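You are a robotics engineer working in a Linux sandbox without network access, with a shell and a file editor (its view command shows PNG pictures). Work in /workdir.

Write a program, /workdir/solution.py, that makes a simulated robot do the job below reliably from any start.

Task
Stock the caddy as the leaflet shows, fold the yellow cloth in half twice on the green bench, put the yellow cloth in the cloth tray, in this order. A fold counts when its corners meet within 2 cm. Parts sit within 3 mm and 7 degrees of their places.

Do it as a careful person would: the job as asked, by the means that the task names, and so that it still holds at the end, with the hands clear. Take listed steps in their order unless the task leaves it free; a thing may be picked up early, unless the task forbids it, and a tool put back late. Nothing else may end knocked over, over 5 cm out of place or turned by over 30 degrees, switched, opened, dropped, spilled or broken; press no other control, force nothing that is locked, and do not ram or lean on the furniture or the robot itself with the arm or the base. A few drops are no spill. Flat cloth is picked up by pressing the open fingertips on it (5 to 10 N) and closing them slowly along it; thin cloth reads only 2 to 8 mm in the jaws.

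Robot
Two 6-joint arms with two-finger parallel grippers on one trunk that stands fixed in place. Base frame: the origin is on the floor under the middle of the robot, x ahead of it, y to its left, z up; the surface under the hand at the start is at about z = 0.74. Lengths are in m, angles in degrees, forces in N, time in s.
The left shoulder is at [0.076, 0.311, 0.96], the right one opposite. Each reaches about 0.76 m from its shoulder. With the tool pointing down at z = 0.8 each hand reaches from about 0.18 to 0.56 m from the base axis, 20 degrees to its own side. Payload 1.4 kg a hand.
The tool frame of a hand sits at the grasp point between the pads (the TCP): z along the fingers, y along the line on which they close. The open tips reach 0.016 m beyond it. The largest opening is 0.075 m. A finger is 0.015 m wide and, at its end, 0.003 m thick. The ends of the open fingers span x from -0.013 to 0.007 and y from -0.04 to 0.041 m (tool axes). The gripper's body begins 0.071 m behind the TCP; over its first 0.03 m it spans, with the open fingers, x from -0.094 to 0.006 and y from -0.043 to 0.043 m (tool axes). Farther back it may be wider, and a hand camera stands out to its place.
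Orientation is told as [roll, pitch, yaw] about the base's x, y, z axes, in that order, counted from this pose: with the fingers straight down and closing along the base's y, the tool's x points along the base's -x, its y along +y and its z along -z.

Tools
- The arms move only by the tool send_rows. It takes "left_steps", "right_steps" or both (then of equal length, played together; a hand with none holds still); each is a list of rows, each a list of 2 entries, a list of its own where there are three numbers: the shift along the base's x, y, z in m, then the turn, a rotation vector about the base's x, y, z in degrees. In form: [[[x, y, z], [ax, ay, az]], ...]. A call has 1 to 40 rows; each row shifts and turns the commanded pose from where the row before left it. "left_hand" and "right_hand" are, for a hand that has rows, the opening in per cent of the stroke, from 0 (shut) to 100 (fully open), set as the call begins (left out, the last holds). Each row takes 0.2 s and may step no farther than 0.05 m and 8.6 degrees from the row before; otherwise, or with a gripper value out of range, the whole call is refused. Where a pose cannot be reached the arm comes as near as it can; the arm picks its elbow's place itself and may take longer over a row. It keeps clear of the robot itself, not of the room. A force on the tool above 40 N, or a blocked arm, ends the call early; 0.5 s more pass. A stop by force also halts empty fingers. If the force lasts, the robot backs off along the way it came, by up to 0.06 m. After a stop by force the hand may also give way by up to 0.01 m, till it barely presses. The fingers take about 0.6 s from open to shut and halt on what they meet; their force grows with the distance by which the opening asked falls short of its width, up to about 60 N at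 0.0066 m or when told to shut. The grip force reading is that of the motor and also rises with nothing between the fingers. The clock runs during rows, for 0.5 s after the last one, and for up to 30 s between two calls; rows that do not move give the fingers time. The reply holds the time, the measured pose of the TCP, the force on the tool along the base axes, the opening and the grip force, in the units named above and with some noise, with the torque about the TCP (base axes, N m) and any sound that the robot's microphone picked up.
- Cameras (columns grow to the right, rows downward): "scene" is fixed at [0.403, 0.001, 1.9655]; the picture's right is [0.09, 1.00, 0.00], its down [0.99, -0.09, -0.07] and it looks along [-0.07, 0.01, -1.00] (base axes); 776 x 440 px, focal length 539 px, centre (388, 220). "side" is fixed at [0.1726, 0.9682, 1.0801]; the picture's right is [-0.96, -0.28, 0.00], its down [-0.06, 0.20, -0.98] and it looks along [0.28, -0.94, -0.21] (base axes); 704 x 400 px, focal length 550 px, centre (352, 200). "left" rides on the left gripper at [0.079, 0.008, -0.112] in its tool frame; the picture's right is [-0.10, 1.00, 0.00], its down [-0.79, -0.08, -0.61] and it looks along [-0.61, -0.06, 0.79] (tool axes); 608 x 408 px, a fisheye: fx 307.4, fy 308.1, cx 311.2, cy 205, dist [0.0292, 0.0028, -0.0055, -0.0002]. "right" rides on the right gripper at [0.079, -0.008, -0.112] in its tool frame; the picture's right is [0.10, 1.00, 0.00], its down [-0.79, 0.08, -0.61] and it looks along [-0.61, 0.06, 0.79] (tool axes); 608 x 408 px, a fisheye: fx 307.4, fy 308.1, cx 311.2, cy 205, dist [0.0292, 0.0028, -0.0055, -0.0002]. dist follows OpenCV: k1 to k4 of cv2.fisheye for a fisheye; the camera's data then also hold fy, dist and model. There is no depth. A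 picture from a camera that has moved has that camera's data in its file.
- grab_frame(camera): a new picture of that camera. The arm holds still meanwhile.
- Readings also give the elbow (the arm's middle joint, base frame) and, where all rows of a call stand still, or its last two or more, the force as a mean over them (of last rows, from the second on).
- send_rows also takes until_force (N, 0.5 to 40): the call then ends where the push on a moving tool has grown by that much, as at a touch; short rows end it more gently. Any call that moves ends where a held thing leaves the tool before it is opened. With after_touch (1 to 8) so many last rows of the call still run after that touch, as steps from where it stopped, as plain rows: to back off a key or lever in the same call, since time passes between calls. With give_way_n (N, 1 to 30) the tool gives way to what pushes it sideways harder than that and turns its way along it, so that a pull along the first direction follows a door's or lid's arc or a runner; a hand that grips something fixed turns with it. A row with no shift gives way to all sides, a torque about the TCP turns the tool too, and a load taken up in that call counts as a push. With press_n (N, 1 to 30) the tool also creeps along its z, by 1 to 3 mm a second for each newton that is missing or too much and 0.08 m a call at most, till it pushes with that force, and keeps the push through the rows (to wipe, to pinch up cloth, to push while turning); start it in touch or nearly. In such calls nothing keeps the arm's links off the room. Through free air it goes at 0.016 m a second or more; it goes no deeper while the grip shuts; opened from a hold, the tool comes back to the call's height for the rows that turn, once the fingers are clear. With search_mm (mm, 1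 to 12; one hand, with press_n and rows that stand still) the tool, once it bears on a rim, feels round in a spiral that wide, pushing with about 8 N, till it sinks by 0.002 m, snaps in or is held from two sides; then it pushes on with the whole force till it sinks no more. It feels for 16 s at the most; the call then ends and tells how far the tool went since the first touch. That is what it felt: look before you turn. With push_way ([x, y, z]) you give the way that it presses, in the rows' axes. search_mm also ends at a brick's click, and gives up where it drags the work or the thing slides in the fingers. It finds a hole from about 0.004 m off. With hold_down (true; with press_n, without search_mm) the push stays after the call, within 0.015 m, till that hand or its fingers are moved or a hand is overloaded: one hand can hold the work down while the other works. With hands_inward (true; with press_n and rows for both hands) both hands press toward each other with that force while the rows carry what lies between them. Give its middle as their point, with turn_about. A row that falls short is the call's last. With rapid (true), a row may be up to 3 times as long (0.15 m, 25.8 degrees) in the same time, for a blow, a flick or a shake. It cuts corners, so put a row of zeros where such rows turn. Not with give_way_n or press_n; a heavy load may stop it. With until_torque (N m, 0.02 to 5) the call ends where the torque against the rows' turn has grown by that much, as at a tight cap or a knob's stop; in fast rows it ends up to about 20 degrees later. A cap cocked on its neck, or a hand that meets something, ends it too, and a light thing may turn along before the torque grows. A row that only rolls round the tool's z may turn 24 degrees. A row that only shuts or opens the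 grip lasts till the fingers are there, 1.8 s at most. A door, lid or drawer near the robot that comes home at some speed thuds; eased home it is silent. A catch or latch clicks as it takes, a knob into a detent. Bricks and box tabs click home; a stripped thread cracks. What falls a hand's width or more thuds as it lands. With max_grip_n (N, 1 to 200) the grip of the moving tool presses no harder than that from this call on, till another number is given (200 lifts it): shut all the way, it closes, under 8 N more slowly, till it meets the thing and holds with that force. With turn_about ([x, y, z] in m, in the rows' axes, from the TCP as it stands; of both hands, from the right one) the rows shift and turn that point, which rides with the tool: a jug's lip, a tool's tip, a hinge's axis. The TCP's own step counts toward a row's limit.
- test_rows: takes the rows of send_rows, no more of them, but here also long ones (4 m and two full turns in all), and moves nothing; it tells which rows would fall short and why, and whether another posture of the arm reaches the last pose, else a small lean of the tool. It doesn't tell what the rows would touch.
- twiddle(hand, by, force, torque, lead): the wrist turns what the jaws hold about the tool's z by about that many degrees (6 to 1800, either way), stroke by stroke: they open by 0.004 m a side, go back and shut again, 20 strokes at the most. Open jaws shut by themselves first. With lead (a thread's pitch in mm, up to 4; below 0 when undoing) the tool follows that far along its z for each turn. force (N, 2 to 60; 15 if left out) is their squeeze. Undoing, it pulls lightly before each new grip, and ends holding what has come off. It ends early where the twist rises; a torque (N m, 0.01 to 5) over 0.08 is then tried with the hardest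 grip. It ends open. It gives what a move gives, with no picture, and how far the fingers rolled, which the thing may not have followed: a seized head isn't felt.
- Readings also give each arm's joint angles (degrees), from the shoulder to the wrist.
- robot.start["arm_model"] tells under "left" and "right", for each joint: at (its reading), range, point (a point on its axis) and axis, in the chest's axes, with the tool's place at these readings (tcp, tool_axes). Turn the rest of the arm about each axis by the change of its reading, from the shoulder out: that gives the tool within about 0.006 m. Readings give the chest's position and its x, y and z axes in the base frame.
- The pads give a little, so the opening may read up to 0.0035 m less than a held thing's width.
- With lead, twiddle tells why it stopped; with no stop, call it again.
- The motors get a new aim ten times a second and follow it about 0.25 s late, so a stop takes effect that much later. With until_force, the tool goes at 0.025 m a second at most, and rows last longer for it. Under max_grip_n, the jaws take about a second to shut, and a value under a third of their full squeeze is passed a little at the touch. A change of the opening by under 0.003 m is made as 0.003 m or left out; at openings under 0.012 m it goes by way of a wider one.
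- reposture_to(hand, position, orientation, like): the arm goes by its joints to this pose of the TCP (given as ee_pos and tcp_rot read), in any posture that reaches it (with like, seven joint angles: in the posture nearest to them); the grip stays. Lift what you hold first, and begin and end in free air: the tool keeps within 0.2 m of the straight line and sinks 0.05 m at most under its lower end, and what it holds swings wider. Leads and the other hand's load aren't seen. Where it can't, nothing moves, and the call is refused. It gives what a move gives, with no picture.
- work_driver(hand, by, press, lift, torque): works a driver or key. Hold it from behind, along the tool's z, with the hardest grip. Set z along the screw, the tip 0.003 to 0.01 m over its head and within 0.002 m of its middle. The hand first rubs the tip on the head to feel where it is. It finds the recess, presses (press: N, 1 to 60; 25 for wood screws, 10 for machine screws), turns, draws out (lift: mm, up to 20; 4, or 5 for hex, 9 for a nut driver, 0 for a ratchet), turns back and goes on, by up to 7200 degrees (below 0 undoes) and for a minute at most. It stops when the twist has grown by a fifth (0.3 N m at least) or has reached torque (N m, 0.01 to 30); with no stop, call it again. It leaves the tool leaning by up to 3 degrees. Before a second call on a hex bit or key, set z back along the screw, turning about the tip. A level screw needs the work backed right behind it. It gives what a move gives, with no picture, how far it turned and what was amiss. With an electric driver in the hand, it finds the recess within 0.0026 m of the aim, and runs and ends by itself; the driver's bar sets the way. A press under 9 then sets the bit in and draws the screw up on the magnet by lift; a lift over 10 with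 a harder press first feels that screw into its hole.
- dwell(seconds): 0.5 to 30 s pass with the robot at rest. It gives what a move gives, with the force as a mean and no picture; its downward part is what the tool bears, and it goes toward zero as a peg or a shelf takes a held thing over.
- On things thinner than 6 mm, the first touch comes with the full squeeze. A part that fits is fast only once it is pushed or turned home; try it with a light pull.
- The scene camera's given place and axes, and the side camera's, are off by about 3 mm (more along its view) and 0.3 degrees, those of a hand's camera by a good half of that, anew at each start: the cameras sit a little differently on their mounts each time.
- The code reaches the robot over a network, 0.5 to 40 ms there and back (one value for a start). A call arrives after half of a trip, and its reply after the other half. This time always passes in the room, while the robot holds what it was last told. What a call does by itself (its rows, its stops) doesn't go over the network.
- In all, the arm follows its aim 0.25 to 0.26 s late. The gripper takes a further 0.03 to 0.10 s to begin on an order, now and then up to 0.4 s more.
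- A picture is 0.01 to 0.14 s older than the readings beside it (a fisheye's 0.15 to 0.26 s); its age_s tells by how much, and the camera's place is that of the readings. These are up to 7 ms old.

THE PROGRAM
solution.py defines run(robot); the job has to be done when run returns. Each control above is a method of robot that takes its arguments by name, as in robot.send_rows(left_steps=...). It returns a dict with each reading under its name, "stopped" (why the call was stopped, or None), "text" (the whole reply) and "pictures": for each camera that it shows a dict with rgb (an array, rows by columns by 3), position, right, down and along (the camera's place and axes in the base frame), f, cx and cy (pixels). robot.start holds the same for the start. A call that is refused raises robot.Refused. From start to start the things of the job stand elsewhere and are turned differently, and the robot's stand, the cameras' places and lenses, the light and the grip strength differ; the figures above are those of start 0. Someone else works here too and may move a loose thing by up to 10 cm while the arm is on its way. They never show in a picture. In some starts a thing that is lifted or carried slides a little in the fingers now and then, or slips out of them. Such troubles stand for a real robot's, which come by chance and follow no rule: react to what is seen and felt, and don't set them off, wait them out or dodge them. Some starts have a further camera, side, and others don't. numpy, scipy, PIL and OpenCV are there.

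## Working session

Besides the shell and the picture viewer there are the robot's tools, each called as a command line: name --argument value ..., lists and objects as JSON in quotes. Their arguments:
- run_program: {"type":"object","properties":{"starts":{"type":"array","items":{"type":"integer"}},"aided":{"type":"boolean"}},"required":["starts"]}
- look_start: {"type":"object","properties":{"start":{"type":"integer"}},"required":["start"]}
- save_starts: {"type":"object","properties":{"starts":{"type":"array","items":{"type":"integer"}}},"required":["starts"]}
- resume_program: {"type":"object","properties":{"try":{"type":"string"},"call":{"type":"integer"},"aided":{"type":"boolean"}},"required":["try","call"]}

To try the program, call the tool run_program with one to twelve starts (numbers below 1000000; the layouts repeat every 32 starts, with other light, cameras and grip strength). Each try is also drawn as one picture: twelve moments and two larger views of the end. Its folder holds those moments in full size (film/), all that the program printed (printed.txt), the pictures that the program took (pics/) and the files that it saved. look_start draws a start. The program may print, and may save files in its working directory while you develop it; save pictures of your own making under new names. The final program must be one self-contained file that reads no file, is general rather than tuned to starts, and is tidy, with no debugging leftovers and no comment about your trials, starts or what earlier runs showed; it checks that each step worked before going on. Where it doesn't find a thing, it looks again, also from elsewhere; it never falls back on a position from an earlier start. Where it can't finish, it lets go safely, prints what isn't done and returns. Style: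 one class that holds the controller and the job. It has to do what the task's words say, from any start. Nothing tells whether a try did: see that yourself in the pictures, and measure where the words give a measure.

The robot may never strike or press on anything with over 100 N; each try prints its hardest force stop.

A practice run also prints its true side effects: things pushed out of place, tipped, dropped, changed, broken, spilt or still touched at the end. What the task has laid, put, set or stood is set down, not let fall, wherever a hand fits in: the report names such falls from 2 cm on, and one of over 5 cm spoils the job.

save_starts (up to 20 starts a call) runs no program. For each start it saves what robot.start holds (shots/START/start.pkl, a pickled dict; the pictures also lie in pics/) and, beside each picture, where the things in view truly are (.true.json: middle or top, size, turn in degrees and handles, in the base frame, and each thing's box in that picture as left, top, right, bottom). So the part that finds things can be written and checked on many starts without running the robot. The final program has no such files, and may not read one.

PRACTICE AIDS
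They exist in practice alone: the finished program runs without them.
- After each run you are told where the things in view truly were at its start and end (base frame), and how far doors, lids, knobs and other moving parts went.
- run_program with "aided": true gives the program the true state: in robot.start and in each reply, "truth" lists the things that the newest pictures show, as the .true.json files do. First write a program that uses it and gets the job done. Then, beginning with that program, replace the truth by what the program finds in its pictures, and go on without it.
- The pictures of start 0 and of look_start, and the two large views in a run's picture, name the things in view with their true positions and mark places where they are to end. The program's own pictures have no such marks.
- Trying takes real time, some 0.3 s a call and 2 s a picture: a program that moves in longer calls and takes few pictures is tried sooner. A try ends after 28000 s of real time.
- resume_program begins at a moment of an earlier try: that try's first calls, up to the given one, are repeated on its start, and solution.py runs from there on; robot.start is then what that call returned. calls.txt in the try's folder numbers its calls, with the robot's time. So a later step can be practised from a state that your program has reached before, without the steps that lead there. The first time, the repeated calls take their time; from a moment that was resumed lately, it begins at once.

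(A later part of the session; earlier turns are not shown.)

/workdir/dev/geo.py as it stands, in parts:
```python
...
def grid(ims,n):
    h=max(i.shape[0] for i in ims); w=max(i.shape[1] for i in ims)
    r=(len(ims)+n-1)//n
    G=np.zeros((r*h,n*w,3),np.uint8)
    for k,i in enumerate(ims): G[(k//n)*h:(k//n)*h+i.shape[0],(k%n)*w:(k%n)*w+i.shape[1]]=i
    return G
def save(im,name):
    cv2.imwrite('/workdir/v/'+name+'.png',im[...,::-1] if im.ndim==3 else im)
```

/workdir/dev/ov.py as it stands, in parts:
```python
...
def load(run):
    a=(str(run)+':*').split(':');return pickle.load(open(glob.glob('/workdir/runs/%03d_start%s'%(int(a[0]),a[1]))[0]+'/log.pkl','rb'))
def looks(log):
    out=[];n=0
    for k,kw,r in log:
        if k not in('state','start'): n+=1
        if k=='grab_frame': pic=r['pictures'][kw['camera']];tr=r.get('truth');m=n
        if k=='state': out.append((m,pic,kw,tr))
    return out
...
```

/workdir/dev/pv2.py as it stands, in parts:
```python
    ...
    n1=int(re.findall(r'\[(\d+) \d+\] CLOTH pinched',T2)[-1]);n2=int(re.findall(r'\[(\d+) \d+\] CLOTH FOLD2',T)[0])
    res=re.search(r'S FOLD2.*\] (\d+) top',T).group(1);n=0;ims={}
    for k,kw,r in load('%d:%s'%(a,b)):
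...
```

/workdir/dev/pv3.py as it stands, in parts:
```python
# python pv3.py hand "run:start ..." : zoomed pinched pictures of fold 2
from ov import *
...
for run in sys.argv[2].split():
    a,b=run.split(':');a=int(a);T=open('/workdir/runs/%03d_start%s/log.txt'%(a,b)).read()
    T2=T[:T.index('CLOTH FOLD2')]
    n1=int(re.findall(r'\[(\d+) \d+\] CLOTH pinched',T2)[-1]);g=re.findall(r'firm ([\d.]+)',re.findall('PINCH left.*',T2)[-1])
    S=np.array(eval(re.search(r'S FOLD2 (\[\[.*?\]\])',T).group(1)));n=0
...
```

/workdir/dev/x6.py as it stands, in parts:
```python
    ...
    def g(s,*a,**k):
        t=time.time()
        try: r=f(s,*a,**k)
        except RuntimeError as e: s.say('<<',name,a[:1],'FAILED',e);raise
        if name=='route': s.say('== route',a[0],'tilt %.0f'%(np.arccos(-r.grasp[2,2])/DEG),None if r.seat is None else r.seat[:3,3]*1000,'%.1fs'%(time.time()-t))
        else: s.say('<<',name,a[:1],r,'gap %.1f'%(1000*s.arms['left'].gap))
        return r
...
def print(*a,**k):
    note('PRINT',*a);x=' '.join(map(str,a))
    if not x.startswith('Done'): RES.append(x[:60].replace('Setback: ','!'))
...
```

run_program --starts '[353,354,355,359,362,371,381,387,391,394,403,413]' --aided true

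```text
start 353: the program ran to its end; ended at 202 s after 97 calls; force stops 0; side effects: none; picture: runs/044_start353/film.png
truly, at the start (base frame, m): caddy middle [0.55, 0.396, 0.757], turned 105.0 degrees; blue tissue pack middle [0.383, 0.228, 0.775], turned 70.0 degrees; red air blower middle [0.351, 0.383, 0.797], turned -12.0 degrees; dropper bottle middle [0.46, 0.213, 0.787], turned -88.0 degrees; purple inspection torch middle [0.347, 0.325, 0.775], turned -138.0 degrees; swab tube middle [0.38, 0.578, 0.779], turned -74.0 degrees; finger cot jar middle [0.376, 0.459, 0.77], turned -136.0 degrees; yellow cloth middle [0.481, 0.053, 0.742], its own corners [[0.337, 0.204, 0.741], [0.331, -0.092, 0.741], [0.626, -0.083, 0.741], [0.632, 0.184, 0.741]], 95% lying open; green bench top [0.63, 0.05, 0.74], turned 90.0 degrees; cloth tray top [0.546, -0.315, 0.744], turned 95.0 degrees
truly, at the end (base frame, m): caddy middle [0.55, 0.396, 0.757], turned 105.0 degrees; blue tissue pack middle [0.383, 0.228, 0.775], turned 70.0 degrees; red air blower middle [0.351, 0.383, 0.797], turned -12.0 degrees; dropper bottle middle [0.46, 0.213, 0.787], turned -88.0 degrees; purple inspection torch middle [0.347, 0.325, 0.775], turned -138.0 degrees; swab tube middle [0.38, 0.578, 0.779], turned -74.0 degrees; finger cot jar middle [0.376, 0.459, 0.77], turned -136.0 degrees; yellow cloth middle [0.447, -0.034, 0.744], its own corners [[0.522, 0.03, 0.743], [0.545, 0.008, 0.743], [0.526, 0.026, 0.746], [0.515, 0.029, 0.741]], 28% lying open; green bench top [0.63, 0.05, 0.74], turned 90.0 degrees; cloth tray top [0.546, -0.315, 0.744], turned 95.0 degrees
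E FOLD2 36 t202

start 354: the program ran to its end; ended at 195 s after 114 calls; force stops 0; side effects: none; picture: runs/044_start354/film.png
truly, at the start (base frame, m): caddy middle [0.547, 0.305, 0.757], turned -89.0 degrees; blue tissue pack middle [0.617, 0.46, 0.775], turned 7.0 degrees; red air blower middle [0.368, 0.268, 0.797], turned -15.0 degrees; dropper bottle middle [0.439, 0.423, 0.787], turned 166.0 degrees; purple inspection torch middle [0.349, 0.333, 0.775], turned 126.0 degrees; swab tube middle [0.441, 0.327, 0.779], turned 150.0 degrees; finger cot jar middle [0.318, 0.428, 0.77], turned 28.0 degrees; yellow cloth middle [0.444, 0.035, 0.742], its own corners [[0.302, 0.188, 0.741], [0.291, -0.108, 0.741], [0.587, -0.103, 0.741], [0.597, 0.163, 0.741]], 94% lying open; green bench top [0.63, 0.05, 0.74], turned 90.0 degrees; cloth tray top [0.417, -0.247, 0.744], turned 113.0 degrees; cloth tray middle [0.417, -0.247, 0.751], turned -67.0 degrees
truly, at the end (base frame, m): caddy middle [0.547, 0.305, 0.757], turned -89.0 degrees; blue tissue pack middle [0.617, 0.46, 0.775], turned 7.0 degrees; red air blower middle [0.368, 0.268, 0.797], turned -15.0 degrees; dropper bottle middle [0.439, 0.423, 0.787], turned 166.0 degrees; purple inspection torch middle [0.349, 0.333, 0.775], turned 126.0 degrees; swab tube middle [0.441, 0.327, 0.779], turned 150.0 degrees; finger cot jar middle [0.318, 0.428, 0.77], turned 28.0 degrees; yellow cloth middle [0.456, -0.003, 0.744], its own corners [[0.528, 0.06, 0.743], [0.552, 0.047, 0.741], [0.531, 0.064, 0.746], [0.526, 0.06, 0.741]], 28% lying open; green bench top [0.63, 0.05, 0.74], turned 90.0 degrees; cloth tray top [0.417, -0.249, 0.744], turned 113.0 degrees; cloth tray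 middle [0.417, -0.249, 0.751], turned -67.0 degrees
E FOLD2 29 t195

start 355: the program ran to its end; ended at 184 s after 92 calls; force stops 0; side effects: none; picture: runs/044_start355/film.png
truly, at the start (base frame, m): caddy middle [0.551, 0.327, 0.757], turned 92.0 degrees; blue tissue pack middle [0.369, 0.578, 0.775], turned -3.0 degrees; red air blower middle [0.496, 0.544, 0.797], turned -48.0 degrees; dropper bottle middle [0.377, 0.332, 0.787], turned 12.0 degrees; purple inspection torch middle [0.445, 0.308, 0.775], turned 104.0 degrees; swab tube middle [0.417, 0.39, 0.779], turned 87.0 degrees; finger cot jar middle [0.325, 0.434, 0.77], turned 38.0 degrees; yellow cloth middle [0.471, 0.031, 0.742], its own corners [[0.326, 0.181, 0.741], [0.321, -0.115, 0.741], [0.617, -0.104, 0.741], [0.622, 0.163, 0.741]], 95% lying open; green bench top [0.68, 0.05, 0.74], turned 90.0 degrees; cloth tray top [0.537, -0.242, 0.744], turned 102.0 degrees; cloth tray middle [0.537, -0.242, 0.751], turned -78.0 degrees
truly, at the end (base frame, m): caddy middle [0.551, 0.327, 0.757], turned 92.0 degrees; blue tissue pack middle [0.369, 0.578, 0.775], turned -3.0 degrees; red air blower middle [0.496, 0.544, 0.797], turned -48.0 degrees; dropper bottle middle [0.377, 0.332, 0.787], turned 12.0 degrees; purple inspection torch middle [0.445, 0.308, 0.775], turned 104.0 degrees; swab tube middle [0.417, 0.39, 0.779], turned 87.0 degrees; finger cot jar middle [0.325, 0.434, 0.77], turned 38.0 degrees; yellow cloth middle [0.457, -0.006, 0.744], its own corners [[0.527, 0.061, 0.743], [0.549, 0.044, 0.743], [0.533, 0.059, 0.746], [0.526, 0.061, 0.741]], 27% lying open; green bench top [0.68, 0.05, 0.74], turned 90.0 degrees; cloth tray top [0.537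, -0.242, 0.744], turned 102.0 degrees
E FOLD2 28 t184

start 359: the program ran to its end; ended at 180 s after 92 calls; force stops 0; side effects: none; picture: runs/044_start359/film.png
truly, at the start (base frame, m): caddy middle [0.574, 0.314, 0.757], turned 98.0 degrees; blue tissue pack middle [0.458, 0.481, 0.775], turned 38.0 degrees; red air blower middle [0.37, 0.548, 0.797], turned 51.0 degrees; dropper bottle middle [0.379, 0.383, 0.787], turned 57.0 degrees; purple inspection torch middle [0.302, 0.396, 0.775], turned -173.0 degrees; swab tube middle [0.286, 0.45, 0.779], turned 27.0 degrees; finger cot jar middle [0.385, 0.454, 0.77], turned -137.0 degrees; yellow cloth middle [0.488, 0.025, 0.742], its own corners [[0.329, 0.161, 0.741], [0.353, -0.134, 0.741], [0.646, -0.095, 0.741], [0.625, 0.171, 0.741]], 95% lying open; green bench top [0.63, 0.05, 0.74], turned 90.0 degrees; cloth tray top [0.421, -0.314, 0.744], turned 101.0 degrees; cloth tray middle [0.421, -0.314, 0.751], turned -79.0 degrees
truly, at the end (base frame, m): caddy middle [0.574, 0.314, 0.757], turned 98.0 degrees; blue tissue pack middle [0.458, 0.481, 0.775], turned 38.0 degrees; red air blower middle [0.37, 0.548, 0.797], turned 51.0 degrees; dropper bottle middle [0.379, 0.383, 0.787], turned 57.0 degrees; purple inspection torch middle [0.302, 0.396, 0.775], turned -173.0 degrees; swab tube middle [0.286, 0.45, 0.779], turned 27.0 degrees; finger cot jar middle [0.385, 0.454, 0.77], turned -137.0 degrees; yellow cloth middle [0.451, -0.027, 0.744], its own corners [[0.534, 0.029, 0.743], [0.552, 0.0, 0.743], [0.537, 0.022, 0.746], [0.532, 0.025, 0.741]], 28% lying open; green bench top [0.63, 0.05, 0.74], turned 90.0 degrees; cloth tray top [0.421, -0.314, 0.744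], turned 101.0 degrees; cloth tray middle [0.421, -0.314, 0.751], turned -79.0 degrees
E FOLD2 34 t180

start 362: the program ran to its end; ended at 211 s after 98 calls; force stops 0; side effects: none; picture: runs/044_start362/film.png
truly, at the start (base frame, m): caddy middle [0.67, 0.238, 0.757], turned 75.0 degrees; blue tissue pack middle [0.498, 0.405, 0.775], turned -140.0 degrees; red air blower middle [0.507, 0.227, 0.797], turned 137.0 degrees; dropper bottle middle [0.409, 0.38, 0.787], turned 135.0 degrees; purple inspection torch middle [0.526, 0.155, 0.775], turned -29.0 degrees; swab tube middle [0.462, 0.164, 0.779], turned -123.0 degrees; finger cot jar middle [0.405, 0.234, 0.77], turned 8.0 degrees; yellow cloth middle [0.601, -0.083, 0.742], its own corners [[0.459, 0.07, 0.741], [0.449, -0.226, 0.741], [0.744, -0.221, 0.741], [0.754, 0.046, 0.741]], 94% lying open; green bench top [0.73, -0.05, 0.74], turned 90.0 degrees; cloth tray top [0.573, -0.418, 0.744], turned 97.0 degrees
truly, at the end (base frame, m): caddy middle [0.67, 0.238, 0.757], turned 75.0 degrees; blue tissue pack middle [0.498, 0.405, 0.775], turned -140.0 degrees; red air blower middle [0.507, 0.227, 0.797], turned 137.0 degrees; dropper bottle middle [0.409, 0.38, 0.787], turned 135.0 degrees; purple inspection torch middle [0.526, 0.155, 0.775], turned -29.0 degrees; swab tube middle [0.462, 0.164, 0.779], turned -123.0 degrees; finger cot jar middle [0.405, 0.234, 0.77], turned 8.0 degrees; yellow cloth middle [0.428, -0.039, 0.745], its own corners [[0.5, 0.032, 0.742], [0.512, 0.016, 0.743], [0.506, 0.026, 0.745], [0.485, 0.033, 0.741]], 27% lying open; green bench top [0.73, -0.05, 0.74], turned 90.0 degrees; cloth tray top [0.573, -0.418, 0.744], turned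 97.0 degrees; cloth tray middle [0.573, -0.418, 0.751], turned -83.0 degrees
E FOLD2 31 t211

start 371: the program ran to its end; ended at 225 s after 113 calls; force stops 0; side effects: none; picture: runs/044_start371/film.png
truly, at the start (base frame, m): caddy middle [0.698, 0.357, 0.757], turned -88.0 degrees; blue tissue pack middle [0.523, 0.411, 0.775], turned -113.0 degrees; red air blower middle [0.42, 0.367, 0.797], turned 42.0 degrees; dropper bottle middle [0.451, 0.276, 0.787], turned -1.0 degrees; purple inspection torch middle [0.411, 0.49, 0.775], turned 164.0 degrees; swab tube middle [0.499, 0.317, 0.779], turned 59.0 degrees; finger cot jar middle [0.585, 0.282, 0.77], turned 53.0 degrees; yellow cloth middle [0.593, 0.027, 0.742], its own corners [[0.424, 0.15, 0.741], [0.471, -0.142, 0.741], [0.76, -0.08, 0.741], [0.718, 0.183, 0.741]], 95% lying open; green bench top [0.73, 0.05, 0.74], turned 90.0 degrees; cloth tray top [0.532, -0.315, 0.744], turned 75.0 degrees; cloth tray middle [0.532, -0.315, 0.751], turned -105.0 degrees
truly, at the end (base frame, m): caddy middle [0.698, 0.357, 0.757], turned -88.0 degrees; blue tissue pack middle [0.523, 0.411, 0.775], turned -113.0 degrees; red air blower middle [0.42, 0.367, 0.797], turned 42.0 degrees; dropper bottle middle [0.451, 0.276, 0.787], turned -1.0 degrees; purple inspection torch middle [0.411, 0.49, 0.775], turned 164.0 degrees; swab tube middle [0.499, 0.317, 0.779], turned 59.0 degrees; finger cot jar middle [0.585, 0.282, 0.77], turned 53.0 degrees; yellow cloth middle [0.448, 0.001, 0.744], its own corners [[0.546, 0.029, 0.741], [0.547, 0.027, 0.744], [0.538, 0.046, 0.746], [0.533, 0.043, 0.741]], 28% lying open; green bench top [0.73, 0.05, 0.74], turned 90.0 degrees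; cloth tray top [0.532, -0.315, 0.744], turned 75.0 degrees; cloth tray middle [0.532, -0.315, 0.751], turned -105.0 degrees
E FOLD2 21 t225

start 381: the program ran to its end; ended at 189 s after 93 calls; force stops 0; side effects: none; picture: runs/044_start381/film.png
truly, at the start (base frame, m): caddy middle [0.535, 0.373, 0.757], turned -53.0 degrees; blue tissue pack middle [0.345, 0.459, 0.775], turned 62.0 degrees; red air blower middle [0.509, 0.14, 0.797], turned 52.0 degrees; dropper bottle middle [0.343, 0.284, 0.787], turned 119.0 degrees; purple inspection torch middle [0.33, 0.197, 0.775], turned -144.0 degrees; swab tube middle [0.423, 0.214, 0.779], turned 150.0 degrees; finger cot jar middle [0.249, 0.204, 0.77], turned 116.0 degrees; yellow cloth middle [0.425, -0.063, 0.742], its own corners [[0.256, 0.06, 0.741], [0.303, -0.232, 0.741], [0.592, -0.171, 0.741], [0.551, 0.093, 0.741]], 95% lying open; green bench top [0.63, -0.05, 0.74], turned 90.0 degrees; cloth tray top [0.536, -0.376, 0.744], turned 111.0 degrees
truly, at the end (base frame, m): caddy middle [0.535, 0.373, 0.757], turned -53.0 degrees; blue tissue pack middle [0.345, 0.459, 0.775], turned 62.0 degrees; red air blower middle [0.509, 0.14, 0.797], turned 52.0 degrees; dropper bottle middle [0.343, 0.284, 0.787], turned 119.0 degrees; purple inspection torch middle [0.33, 0.197, 0.775], turned -144.0 degrees; swab tube middle [0.423, 0.214, 0.779], turned 150.0 degrees; finger cot jar middle [0.249, 0.204, 0.77], turned 116.0 degrees; yellow cloth middle [0.442, -0.048, 0.744], its own corners [[0.528, 0.003, 0.742], [0.533, -0.006, 0.745], [0.531, -0.001, 0.746], [0.527, -0.002, 0.741]], 27% lying open; green bench top [0.63, -0.05, 0.74], turned 90.0 degrees; cloth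 tray top [0.536, -0.376, 0.744], turned 111.0 degrees; cloth tray middle [0.536, -0.376, 0.751], turned -69.0 degrees
E FOLD2 10 t189

start 387: the program ran to its end; ended at 179 s after 93 calls; force stops 0; side effects: none; picture: runs/044_start387/film.png
truly, at the start (base frame, m): caddy middle [0.551, 0.327, 0.757], turned 92.0 degrees; blue tissue pack middle [0.369, 0.579, 0.775], turned -3.0 degrees; red air blower middle [0.496, 0.544, 0.797], turned -48.0 degrees; dropper bottle middle [0.377, 0.333, 0.787], turned 12.0 degrees; purple inspection torch middle [0.444, 0.308, 0.775], turned 104.0 degrees; swab tube middle [0.417, 0.39, 0.779], turned 87.0 degrees; finger cot jar middle [0.325, 0.434, 0.77], turned 38.0 degrees; yellow cloth middle [0.471, 0.031, 0.742], its own corners [[0.326, 0.182, 0.741], [0.321, -0.114, 0.741], [0.617, -0.104, 0.741], [0.622, 0.163, 0.741]], 95% lying open; green bench top [0.68, 0.05, 0.74], turned 90.0 degrees; cloth tray top [0.537, -0.241, 0.744], turned 102.0 degrees; cloth tray middle [0.537, -0.241, 0.751], turned -78.0 degrees
truly, at the end (base frame, m): caddy middle [0.551, 0.327, 0.757], turned 92.0 degrees; blue tissue pack middle [0.369, 0.579, 0.775], turned -3.0 degrees; red air blower middle [0.496, 0.544, 0.797], turned -48.0 degrees; dropper bottle middle [0.377, 0.333, 0.787], turned 12.0 degrees; purple inspection torch middle [0.444, 0.308, 0.775], turned 104.0 degrees; swab tube middle [0.417, 0.39, 0.779], turned 87.0 degrees; finger cot jar middle [0.325, 0.434, 0.77], turned 38.0 degrees; yellow cloth middle [0.439, -0.002, 0.744], its own corners [[0.528, 0.051, 0.741], [0.512, 0.064, 0.744], [0.513, 0.064, 0.746], [0.505, 0.067, 0.741]], 27% lying open; green bench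 top [0.68, 0.05, 0.74], turned 90.0 degrees; cloth tray top [0.537, -0.241, 0.744], turned 102.0 degrees
E FOLD2 28 t179

start 391: the program ran to its end; ended at 180 s after 92 calls; force stops 0; side effects: none; picture: runs/044_start391/film.png
truly, at the start (base frame, m): caddy middle [0.574, 0.314, 0.757], turned 98.0 degrees; blue tissue pack middle [0.458, 0.481, 0.775], turned 38.0 degrees; red air blower middle [0.371, 0.548, 0.797], turned 51.0 degrees; dropper bottle middle [0.38, 0.383, 0.787], turned 57.0 degrees; purple inspection torch middle [0.302, 0.396, 0.775], turned -173.0 degrees; swab tube middle [0.286, 0.45, 0.779], turned 27.0 degrees; finger cot jar middle [0.385, 0.454, 0.77], turned -137.0 degrees; yellow cloth middle [0.488, 0.025, 0.742], its own corners [[0.329, 0.161, 0.741], [0.353, -0.134, 0.741], [0.646, -0.095, 0.741], [0.625, 0.171, 0.741]], 95% lying open; green bench top [0.63, 0.05, 0.74], turned 90.0 degrees; cloth tray top [0.421, -0.315, 0.744], turned 101.0 degrees; cloth tray middle [0.421, -0.315, 0.751], turned -79.0 degrees
truly, at the end (base frame, m): caddy middle [0.574, 0.314, 0.757], turned 98.0 degrees; blue tissue pack middle [0.458, 0.481, 0.775], turned 38.0 degrees; red air blower middle [0.371, 0.548, 0.797], turned 51.0 degrees; dropper bottle middle [0.38, 0.383, 0.787], turned 57.0 degrees; purple inspection torch middle [0.302, 0.396, 0.775], turned -173.0 degrees; swab tube middle [0.286, 0.45, 0.779], turned 27.0 degrees; finger cot jar middle [0.385, 0.454, 0.77], turned -137.0 degrees; yellow cloth middle [0.454, -0.025, 0.745], its own corners [[0.531, 0.035, 0.743], [0.551, 0.018, 0.743], [0.536, 0.034, 0.746], [0.526, 0.028, 0.741]], 27% lying open; green bench top [0.63,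 0.05, 0.74], turned 90.0 degrees; cloth tray top [0.421, -0.315, 0.744], turned 101.0 degrees; cloth tray middle [0.421, -0.315, 0.751], turned -79.0 degrees
E FOLD2 27 t180

start 394: the program ran to its end; ended at 209 s after 98 calls; force stops 0; side effects: none; picture: runs/044_start394/film.png
truly, at the start (base frame, m): caddy middle [0.67, 0.238, 0.757], turned 75.0 degrees; blue tissue pack middle [0.498, 0.405, 0.775], turned -140.0 degrees; red air blower middle [0.507, 0.227, 0.797], turned 137.0 degrees; dropper bottle middle [0.409, 0.38, 0.787], turned 135.0 degrees; purple inspection torch middle [0.526, 0.155, 0.775], turned -29.0 degrees; swab tube middle [0.462, 0.164, 0.779], turned -123.0 degrees; finger cot jar middle [0.405, 0.234, 0.77], turned 8.0 degrees; yellow cloth middle [0.601, -0.083, 0.742], its own corners [[0.459, 0.07, 0.741], [0.449, -0.226, 0.741], [0.744, -0.221, 0.741], [0.754, 0.046, 0.741]], 94% lying open; green bench top [0.73, -0.05, 0.74], turned 90.0 degrees; cloth tray top [0.573, -0.418, 0.744], turned 97.0 degrees
truly, at the end (base frame, m): caddy middle [0.67, 0.238, 0.757], turned 75.0 degrees; blue tissue pack middle [0.498, 0.405, 0.775], turned -140.0 degrees; red air blower middle [0.507, 0.227, 0.797], turned 137.0 degrees; dropper bottle middle [0.409, 0.38, 0.787], turned 135.0 degrees; purple inspection torch middle [0.526, 0.155, 0.775], turned -29.0 degrees; swab tube middle [0.462, 0.164, 0.779], turned -123.0 degrees; finger cot jar middle [0.405, 0.234, 0.77], turned 8.0 degrees; yellow cloth middle [0.451, -0.053, 0.745], its own corners [[0.524, 0.019, 0.742], [0.529, 0.009, 0.745], [0.524, 0.015, 0.746], [0.52, 0.006, 0.741]], 26% lying open; green bench top [0.73, -0.05, 0.74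], turned 90.0 degrees; cloth tray top [0.573, -0.418, 0.744], turned 97.0 degrees; cloth tray middle [0.573, -0.418, 0.751], turned -83.0 degrees
E FOLD2 13 t209

start 403: the program ran to its end; ended at 237 s after 136 calls; force stops 0; side effects: none; picture: runs/044_start403/film.png
truly, at the start (base frame, m): caddy middle [0.698, 0.357, 0.757], turned -88.0 degrees; blue tissue pack middle [0.523, 0.41, 0.775], turned -113.0 degrees; red air blower middle [0.421, 0.367, 0.797], turned 42.0 degrees; dropper bottle middle [0.451, 0.275, 0.787], turned -1.0 degrees; purple inspection torch middle [0.411, 0.49, 0.775], turned 164.0 degrees; swab tube middle [0.499, 0.317, 0.779], turned 59.0 degrees; finger cot jar middle [0.585, 0.281, 0.77], turned 53.0 degrees; yellow cloth middle [0.593, 0.027, 0.742], its own corners [[0.424, 0.15, 0.741], [0.471, -0.142, 0.741], [0.76, -0.081, 0.741], [0.718, 0.183, 0.741]], 95% lying open; green bench top [0.73, 0.05, 0.74], turned 90.0 degrees; cloth tray top [0.532, -0.316, 0.744], turned 75.0 degrees
truly, at the end (base frame, m): caddy middle [0.698, 0.357, 0.757], turned -88.0 degrees; blue tissue pack middle [0.523, 0.41, 0.775], turned -113.0 degrees; red air blower middle [0.421, 0.367, 0.797], turned 42.0 degrees; dropper bottle middle [0.451, 0.275, 0.787], turned -1.0 degrees; purple inspection torch middle [0.411, 0.49, 0.775], turned 164.0 degrees; swab tube middle [0.499, 0.317, 0.779], turned 59.0 degrees; finger cot jar middle [0.585, 0.281, 0.77], turned 53.0 degrees; yellow cloth middle [0.441, -0.026, 0.745], its own corners [[0.516, 0.028, 0.743], [0.541, 0.017, 0.741], [0.523, 0.037, 0.745], [0.515, 0.025, 0.741]], 28% lying open; green bench top [0.73, 0.05, 0.74], turned 90.0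 degrees; cloth tray top [0.532, -0.316, 0.744], turned 75.0 degrees; cloth tray middle [0.532, -0.316, 0.751], turned -105.0 degrees
E FOLD2 27 t237

start 413: the program ran to its end; ended at 182 s after 92 calls; force stops 0; side effects: none; picture: runs/044_start413/film.png
truly, at the start (base frame, m): caddy middle [0.534, 0.373, 0.757], turned -53.0 degrees; blue tissue pack middle [0.345, 0.459, 0.775], turned 62.0 degrees; red air blower middle [0.509, 0.14, 0.797], turned 52.0 degrees; dropper bottle middle [0.343, 0.284, 0.787], turned 119.0 degrees; purple inspection torch middle [0.33, 0.197, 0.775], turned -144.0 degrees; swab tube middle [0.423, 0.214, 0.779], turned 150.0 degrees; finger cot jar middle [0.249, 0.204, 0.77], turned 116.0 degrees; yellow cloth middle [0.425, -0.063, 0.742], its own corners [[0.256, 0.06, 0.741], [0.303, -0.232, 0.741], [0.592, -0.171, 0.741], [0.551, 0.093, 0.741]], 95% lying open; green bench top [0.63, -0.05, 0.74], turned 90.0 degrees; cloth tray top [0.536, -0.376, 0.744], turned 111.0 degrees
truly, at the end (base frame, m): caddy middle [0.534, 0.373, 0.757], turned -53.0 degrees; blue tissue pack middle [0.345, 0.459, 0.775], turned 62.0 degrees; red air blower middle [0.509, 0.14, 0.797], turned 52.0 degrees; dropper bottle middle [0.343, 0.284, 0.787], turned 119.0 degrees; purple inspection torch middle [0.33, 0.197, 0.775], turned -144.0 degrees; swab tube middle [0.423, 0.214, 0.779], turned 150.0 degrees; finger cot jar middle [0.249, 0.204, 0.77], turned 116.0 degrees; yellow cloth middle [0.44, -0.052, 0.744], its own corners [[0.528, -0.007, 0.743], [0.539, -0.018, 0.745], [0.527, -0.001, 0.746], [0.524, -0.009, 0.741]], 28% lying open; green bench top [0.63, -0.05, 0.74], turned 90.0 degrees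; cloth tray top [0.536, -0.376, 0.744], turned 111.0 degrees; cloth tray middle [0.536, -0.376, 0.751], turned -69.0 degrees
E FOLD2 20 t182
```

```bash
cd /workdir/dev; python tab5.py 44
```

```text
E  353 [15,15] L 14 14 R 10 18 F1 [-2,1][-3,1]     | off  11   9 b 33 24 t 33 28 g 3.8 3.5 | 01  18  26 32   1  12 03   2  -7| 36 
E  354 [15,15] L 13 17 R 15 15 F1 [-2,2][-2,1]     | off   3   4 b 30 25 t 30 30 g 4.0 3.0 | 01   9  25 32  -5   4 03   0  -2| 28 
E  355 [15,15] L 14 19 R 18 14 F1 [-2,2][-1,2]     | off   2   5 b 26 21 t 27 29 g 3.9 3.0 | 01  15  23 32   1   7 03   0  -1| 28 
E  387 [15,15] L 15 16 R 17 14 F1 [0,0][-2,2]      | off   6   7 b 19 34 t 23 34 g 4.3 3.8 | 01 -11 -17 32   3   8 03 -14 -24| 27 
E  359 [15,15] L 10 24 R 17 14 F1 [-5,2][-4,2]     | off   0  -1 b 29 25 t 28 29 g 3.4 4.2 | 01  22  26 32   2   5 03   4   0| 34 
E  391 [15,15] L 14 19 R 17 15 F1 [-3,2][-1,2]     | off   2   4 b 34 29 t 32 42 g 4.0 3.1 | 01  12  23 32  -8   9 03   8  -4| 27 
E  362 [15,15] L 14 16 R 17 14 F1 [1,-1][-2,0]     | off  -3  -3 b 25 34 t 25 35 g 3.9 5.7 | 01  15  13 32   5  21 03   0 -15| 31 
E  394 [15,15] L 12 16 R 14 15 F1 [-2,1][-3,1]     | off  -3  -2 b 28 32 t 28 33 g 4.6 3.0 | 01  10   6 32  -9   4 03  13  -3| 13 
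E  371 [15,15] L 15 13 R 12 18 F1 [1,0][-4,-1]     | off   6   5 b 21 23 t 26 30 g 3.2 3.5 | 01   1   1 32  -5   3 03  -8 -18| 21 
E  403 [15,15] L 15 15 R 15 14 F1 [-1,3][0,4]      | off   5   6 b 37 18 t 37 23 g 3.4 3.6 | 01   6  27 32 -14   5 03   4   0| 27 
E  381 [15,15] L 14 15 R 13 17 F1 [0,1][-1,1]      | off  10   7 b 26 34 t 25 33 g 4.2 3.6 | 01   7   7 32  -2   3 03   5   1| 10 
E  413 [15,15] L 15 19 R 14 16 F1 [-2,1][-3,1]     | off   9  10 b 26 26 t 26 31 g 3.4 3.4 | 01   7  14 32  -8   0 03   3  -3| 20 
```

```bash
cd /workdir/dev; python pv2.py 44 "353 354 359 387 381"
```

```text
(no output)
```

View /workdir/v/a.png

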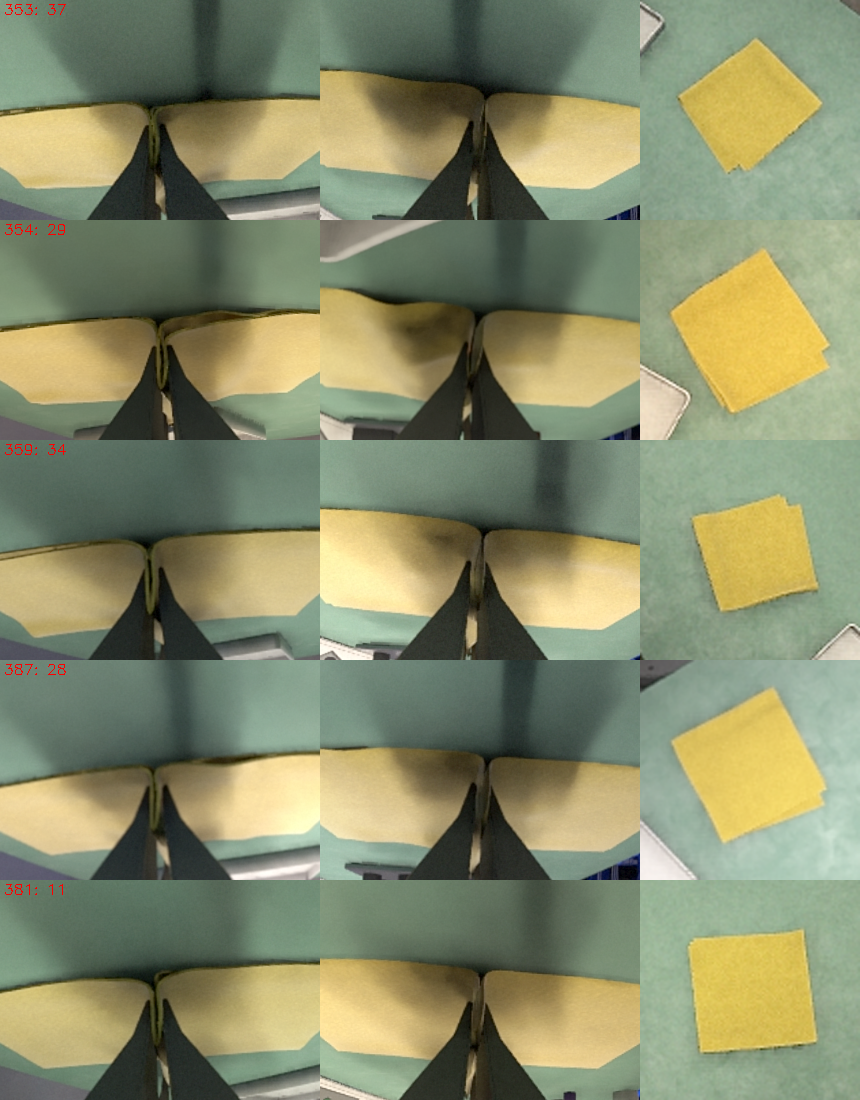

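```bash
cd /workdir/dev; cat replay.py; tail -5 ../runs/044_start353/calls.txt | cut -c1-200; head -3 ../runs/044_start353/calls.txt | cut -c1-200; grep -n "CLOTH\|PLAN" ../runs/044_start353/log.txt | cut -c1-60; ls ../runs/044_start353
```

```text
# replays the caddy phase of a logged run through the present estimator
from ov import *
import main,time
np.set_printoptions(precision=1,suppress=True,linewidth=200)
TN={'tissue pack':'blue tissue pack','air blower':'red air blower','inspection torch':'purple inspection torch'}
class R:
    def grab_frame(s,camera): return s.last
class J(Job):
    def say(s,*a): s.said.append(' '.join(map(str,a)))
def replay(run,most=110,hi=9999):
    L=load(run);r=R();r.start=L[0][2];j=J(r);j.said=[];n=0;prev={};c=None;out=[];k_=0
    for k,kw,rep in L[1:]:
        if k!='state': n+=1
        if k=='grab_frame': r.last=rep;T={t['name']:t for t in rep.get('truth') or []};c=T.get('caddy',c)
        elif k!='state': j.note_reply(rep)
        else:
            if kw['camera']=='right' or k_>most or n>hi: break
            j.leaflet=kw['leaflet']
            for nm in [x for x in j.things if x not in kw['parents']]: del j.things[nm]
            for nm,par in kw['parents'].items():
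                F=kw['frames'][nm];old=j.things[nm].parent if nm in j.things else 0
                if par=='left':
                    if old!='left': j.attach(nm)
                elif par=='caddy':
                    if old!=par: j.enter(nm,par,j.socket(nm),resting_doubt(j.socket(nm),.7*MM,DEG))
                elif old!=par or norm((F-prev[nm])[:3,3])>.012: j.enter(nm,None,F,resting_doubt(F,8*MM,0 if KINDS[nm].round and F[2,2]>.9 else 4*DEG))
            for nm in j.children('left'):
                t=T.get(TN.get(nm,nm))
                if t and norm(apply(inv(j.socket(nm)),j.frame(nm)[:3,3]))<.027: j.things[nm].touched=True
            prev=kw['frames'];j.said=[];k_+=1;j.look(kw['camera'])
            for nm in j.children('left'):
                t=T.get(TN.get(nm,nm))
                if t is None or kw['camera']!='left': continue
                kd=ITEMS[nm];y=bearing(j.frame('caddy')[:,0]);Rz=rot_z(y+wrap(c['yaw']*DEG-y,np.pi/2))
                d=(np.array(t['centre'])-c['centre'])@Rz*1000-(*kd.socket,kd.height*500-6.5)
                def est(fc,fi): return apply(inv(fc@pose(np.r_[kd.socket,10.5]*MM))@fi,kd.height/2*UP)*1000-kd.height*500*UP,np.arccos(min(1,fi[2,2]))/DEG
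                e,a=est(j.frame('caddy'),j.frame(nm));e0,a0=est(prev['caddy'],prev[nm]);f=j.view.seen.get(nm)
                out.append(dict(run=run,n=n,name=nm[:3],d=d,err=e-d,old=e0-d,tip=a,tip0=a0,true=t['tilt'],q=f.quality if f else 0,said=j.said,cad='caddy' in j.view.seen))
    return out
def show(o): print(o['run'],o['n'],o['name'],'at',o['d'],'err',o['err'],'old',o['old'],'tip %.0f/%.0f/%d'%(o['tip'],o['tip0'],o['true']),'q%.2f'%o['q'],'' if o['cad'] else 'nocad',*o['said'][-1:])
if __name__=='__main__':
    from multiprocessing import Pool
    cv2.setNumThreads(1)
    P.update(eval('dict(%s)'%(sys.argv[3] if len(sys.argv)>3 else '')))
    with Pool(2) as p: O=sum(p.map(replay,sys.argv[2].split(','),1),[])
    pickle.dump(O,open('/tmp/rp_%s.pkl'%sys.argv[1],'wb'))
93 192.4 s send_rows
94 194.0 s send_rows
95 195.7 s send_rows
96 202.1 s send_rows
97 202.2 s grab_frame
1 0.8 s reposture_to
2 1.5 s reposture_to
3 6.5 s send_rows
28:[24 40] CLOTH survey [[337, 204, 741], [331, -92, 741], [
33:[31 64] CLOTH survey [[266, 153, 741], [256, -144, 741], 
35:[31 64] PLAN 3.9 [382.8 -18.6] [15, 15]
48:[43 82] CLOTH touch [[265, 153, 741], [256, -144, 741], [
49:[44 87] CLOTH tent [[280, 155, 741], [268, -144, 741], [5
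52:[49 92] CLOTH pinched [[279, 155, 741], [266, -142, 741],
53:[52 98] CLOTH lifted [[585, 121, 758], [571, -178, 763], 
54:[54 105] CLOTH laid [[530, 129, 741], [517, -169, 741], [
60:[61 118] CLOTH survey [[530, 129, 741], [517, -169, 741],
66:[68 145] CLOTH survey [[295, 51, 741], [591, 15, 741], [5
69:[68 145] PLAN 3.9 [386.4 -34. ] [35, 35]
82:[81 166] CLOTH touch [[295, 51, 741], [592, 16, 741], [58
83:[82 172] CLOTH tent [[326, 53, 741], [569, 22, 741], [566
86:[87 178] CLOTH pinched [[329, 57, 741], [567, 10, 742], [
87:[90 184] CLOTH lifted [[592, 14, 773], [596, -9, 754], [5
88:[92 191] CLOTH laid [[520, 30, 743], [543, 9, 743], [524,
93:[97 202] CLOTH FOLD2 [[522, 30, 743], [545, 8, 743], [526
calls.txt
film
film.png
log.pkl
log.txt
pics
printed.txt
solution.py
```

```bash
cd /workdir/dev; cat > tab6.py <<'E'
import re,sys,glob,ast,numpy as np
from numpy.linalg import norm
for d in [d for r in sys.argv[1:] for d in sorted(glob.glob('/workdir/runs/%03d_*'%int(r)))]:
    A=open(d+'/log.txt').read().split('\n')
    k=[i for i,l in enumerate(A) if 'PLAN ' in l];e=next((i for i,l in enumerate(A) if 'CLOTH FOLD2' in l),len(A));L=A[max(k[-1:]+[0]):e+1];g=lambda p:[l for l in L if p in l]
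    C=lambda t,i=0:np.array(ast.literal_eval(re.search(r'\[\[.*?\]\]',g('CLOTH '+t)[i]).group(0)),float)
    c0=C('touch');u=(c0[1]-c0[0]);u[2]=0;u/=norm(u);v=np.cross([0,0,1],u);R=np.c_[u,v];out=d.split('_start')[0][-3:]+':'+d.split('start')[1]
    name=re.search(r"'name': '([^']+)'",A[0]);out+=' %-4s'%(name.group(1) if name else '')
    for t in('tent','pinched'):
        m=(C(t)-c0)@R;out+=' %s t %2.0f,%3.0f %2.0f,%3.0f b-t %2.0f,%3.0f %2.0f,%3.0f|'%(t[0],*m[3],*m[2]*(-1,1),*(m[0]-m[3]),*(m[1]-m[2])*(-1,1))
    out+=' z %s'%(C('lifted')[[3,0,1,2],2]-740).astype(int)
    for t in('laid','FOLD2'):
        c=C(t);m=(c-c[3])@R;out+=' %s %3.0f,%3.0f %3.0f,%3.0f %3.0f,%3.0f'%(t[0],*m[0],*m[1],*m[2])
    print(out,'=%d'%max(norm(a-b) for a in c for b in c))
E
python tab6.py 44
```

```text
044:353 E    t t 31,  6 24,  3 b-t  0,  0 -0,  0| p t 33,  9 28, -4 b-t -0,  1 -4, -5| z [32 33 14 36] l   7,  2  32,-16  11, -1 F   7,  2  32,-17  11, -2 =36
044:354 E    t t 27,  2 26,  3 b-t -1, -0  1, -0| p t 30,  4 30, -6 b-t  0,  0 -4, -5| z [35 35 17 43] l   2,  0  28,-10   5,  4 F   2,  0  27,-10   5,  4 =29
044:355 E    t t 28,  1 27,  1 b-t -1, -0 -1,  0| p t 27, -1 29, -1 b-t -1, -1 -8, -7| z [34 34 21 40] l   2,  0  25,-14   8, -1 F   1,  0  25,-14   7, -1 =28
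044:359 E    t t 25,  1 28,  5 b-t  0,  0 -0,  0| p t 28,  4 29, -1 b-t  1,  0 -4, -4| z [33 34 15 38] l   1,  4  25,-19   7, -1 F   1,  4  25,-19   6, -2 =34
044:362 E    t t 23, -2 31, 10 b-t  0,  0 -1,  0| p t 25,  0 35,  6 b-t -0,  1 -1, -1| z [32 34 27 38] l  13, -0  26,-15  20, -6 F  15, -0  28,-15  21, -6 =31
044:371 E    t t 29,  5 26,  3 b-t  0,  0 -2, -3| p t 26,  1 30,  2 b-t -5, -4 -7, -7| z [26 13 19 34] l  17, -9  18,-11   4,  4 F  17, -9  18,-11   4,  4 =21
044:381 E    t t 26,  3 26,  1 b-t  1, -1 -1, -1| p t 25,  1 33,  2 b-t  1,  0  1, -0| z [35 38 34 42] l  -2,  6   7, -2   3,  3 F  -1,  5   7, -2   4,  2 =10
044:387 E    t t 24, -2 31,  8 b-t  1, -1 -1,  0| p t 23, -5 34,  3 b-t -5, -3  0,  1| z [36 20 40 44] l  25,-14   7, -3   8, -2 F  24,-14   7, -3   8, -2 =28
044:391 E    t t 26,  1 31,  6 b-t -1, -1 -2,  1| p t 32,  2 42, 13 b-t  3,  1 -12, -4| z [42 46 26 46] l   2,  9  25, -3   6,  9 F   3,  8  27, -3   8,  8 =27
044:394 E    t t 26,  2 30,  6 b-t  0,  0 -1,  0| p t 28,  3 33,  5 b-t -0,  1 -1,  0| z [32 32 31 39] l   2, 14   8,  4   2, 10 F   3, 13   9,  4   3,  9 =13
044:403 E    t t 27,  1 27,  2 b-t -0,  1 -0,  0| p t 37,  9 23,-11 b-t  0,  0 -4, -2| z [24 27  7 30] l   1,  3  27, -4   6, 13 F   1,  3  27, -4   6, 13 =27
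044:413 E    t t 27,  4 27,  6 b-t  0,  0 -0, -1| p t 26,  3 31,  2 b-t  0,  0 -5, -5| z [34 32 23 42] l   4,  3  18, -4   1,  9 F   3,  3  17, -4   1,  9 =20
```

```bash
cd /workdir/dev; cat > pv4.py <<'E'
# python pv4.py hand tag "run:start ..." [box] : zoomed pictures at a stage of fold 2
from ov import *
import re
ims=[];hand,tags=sys.argv[1],sys.argv[2].split();x0,y0,x1,y1=eval(sys.argv[4]) if len(sys.argv)>4 else (264,105,364,195)
cols=int(sys.argv[5]) if len(sys.argv)>5 else 3;k_=1280/cols/(x1-x0)
for run in sys.argv[3].split():
    a,b=run.split(':');a=int(a);T=open('/workdir/runs/%03d_start%s/log.txt'%(a,b)).read();T2=T[:T.index('CLOTH FOLD2')] if 'CLOTH FOLD2' in T else T;log=load(run)
    res=re.search(r'S FOLD2.*\] (\d+) top',T)
    for tag in tags:
      n1=int(re.findall(r'\[(\d+) \d+\] CLOTH '+tag,T2)[-1]);n=0
      for k,kw,r in log:
        if k not in('state','start'): n+=1
        if k=='grab_frame' and n in(n1-1,n1) and kw['camera']==hand:
            im=cv2.resize(r['pictures'][hand]['rgb'][y0:y1,x0:x1],None,fx=k_,fy=k_,interpolation=cv2.INTER_CUBIC);im=np.ascontiguousarray((255*(im/255.)**.55).astype(np.uint8))
            cv2.putText(im,'%s %s =%s'%(run,tag,res and res.group(1)),(3,14),0,.5,(255,0,0),1);ims.append(im)
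geo.save(geo.grid(ims,cols),'a')
E
python pv4.py left pinched "44:353 44:354 44:355 44:359 44:387 44:371 44:381 44:394 44:403"
```

```text
(no output)
```

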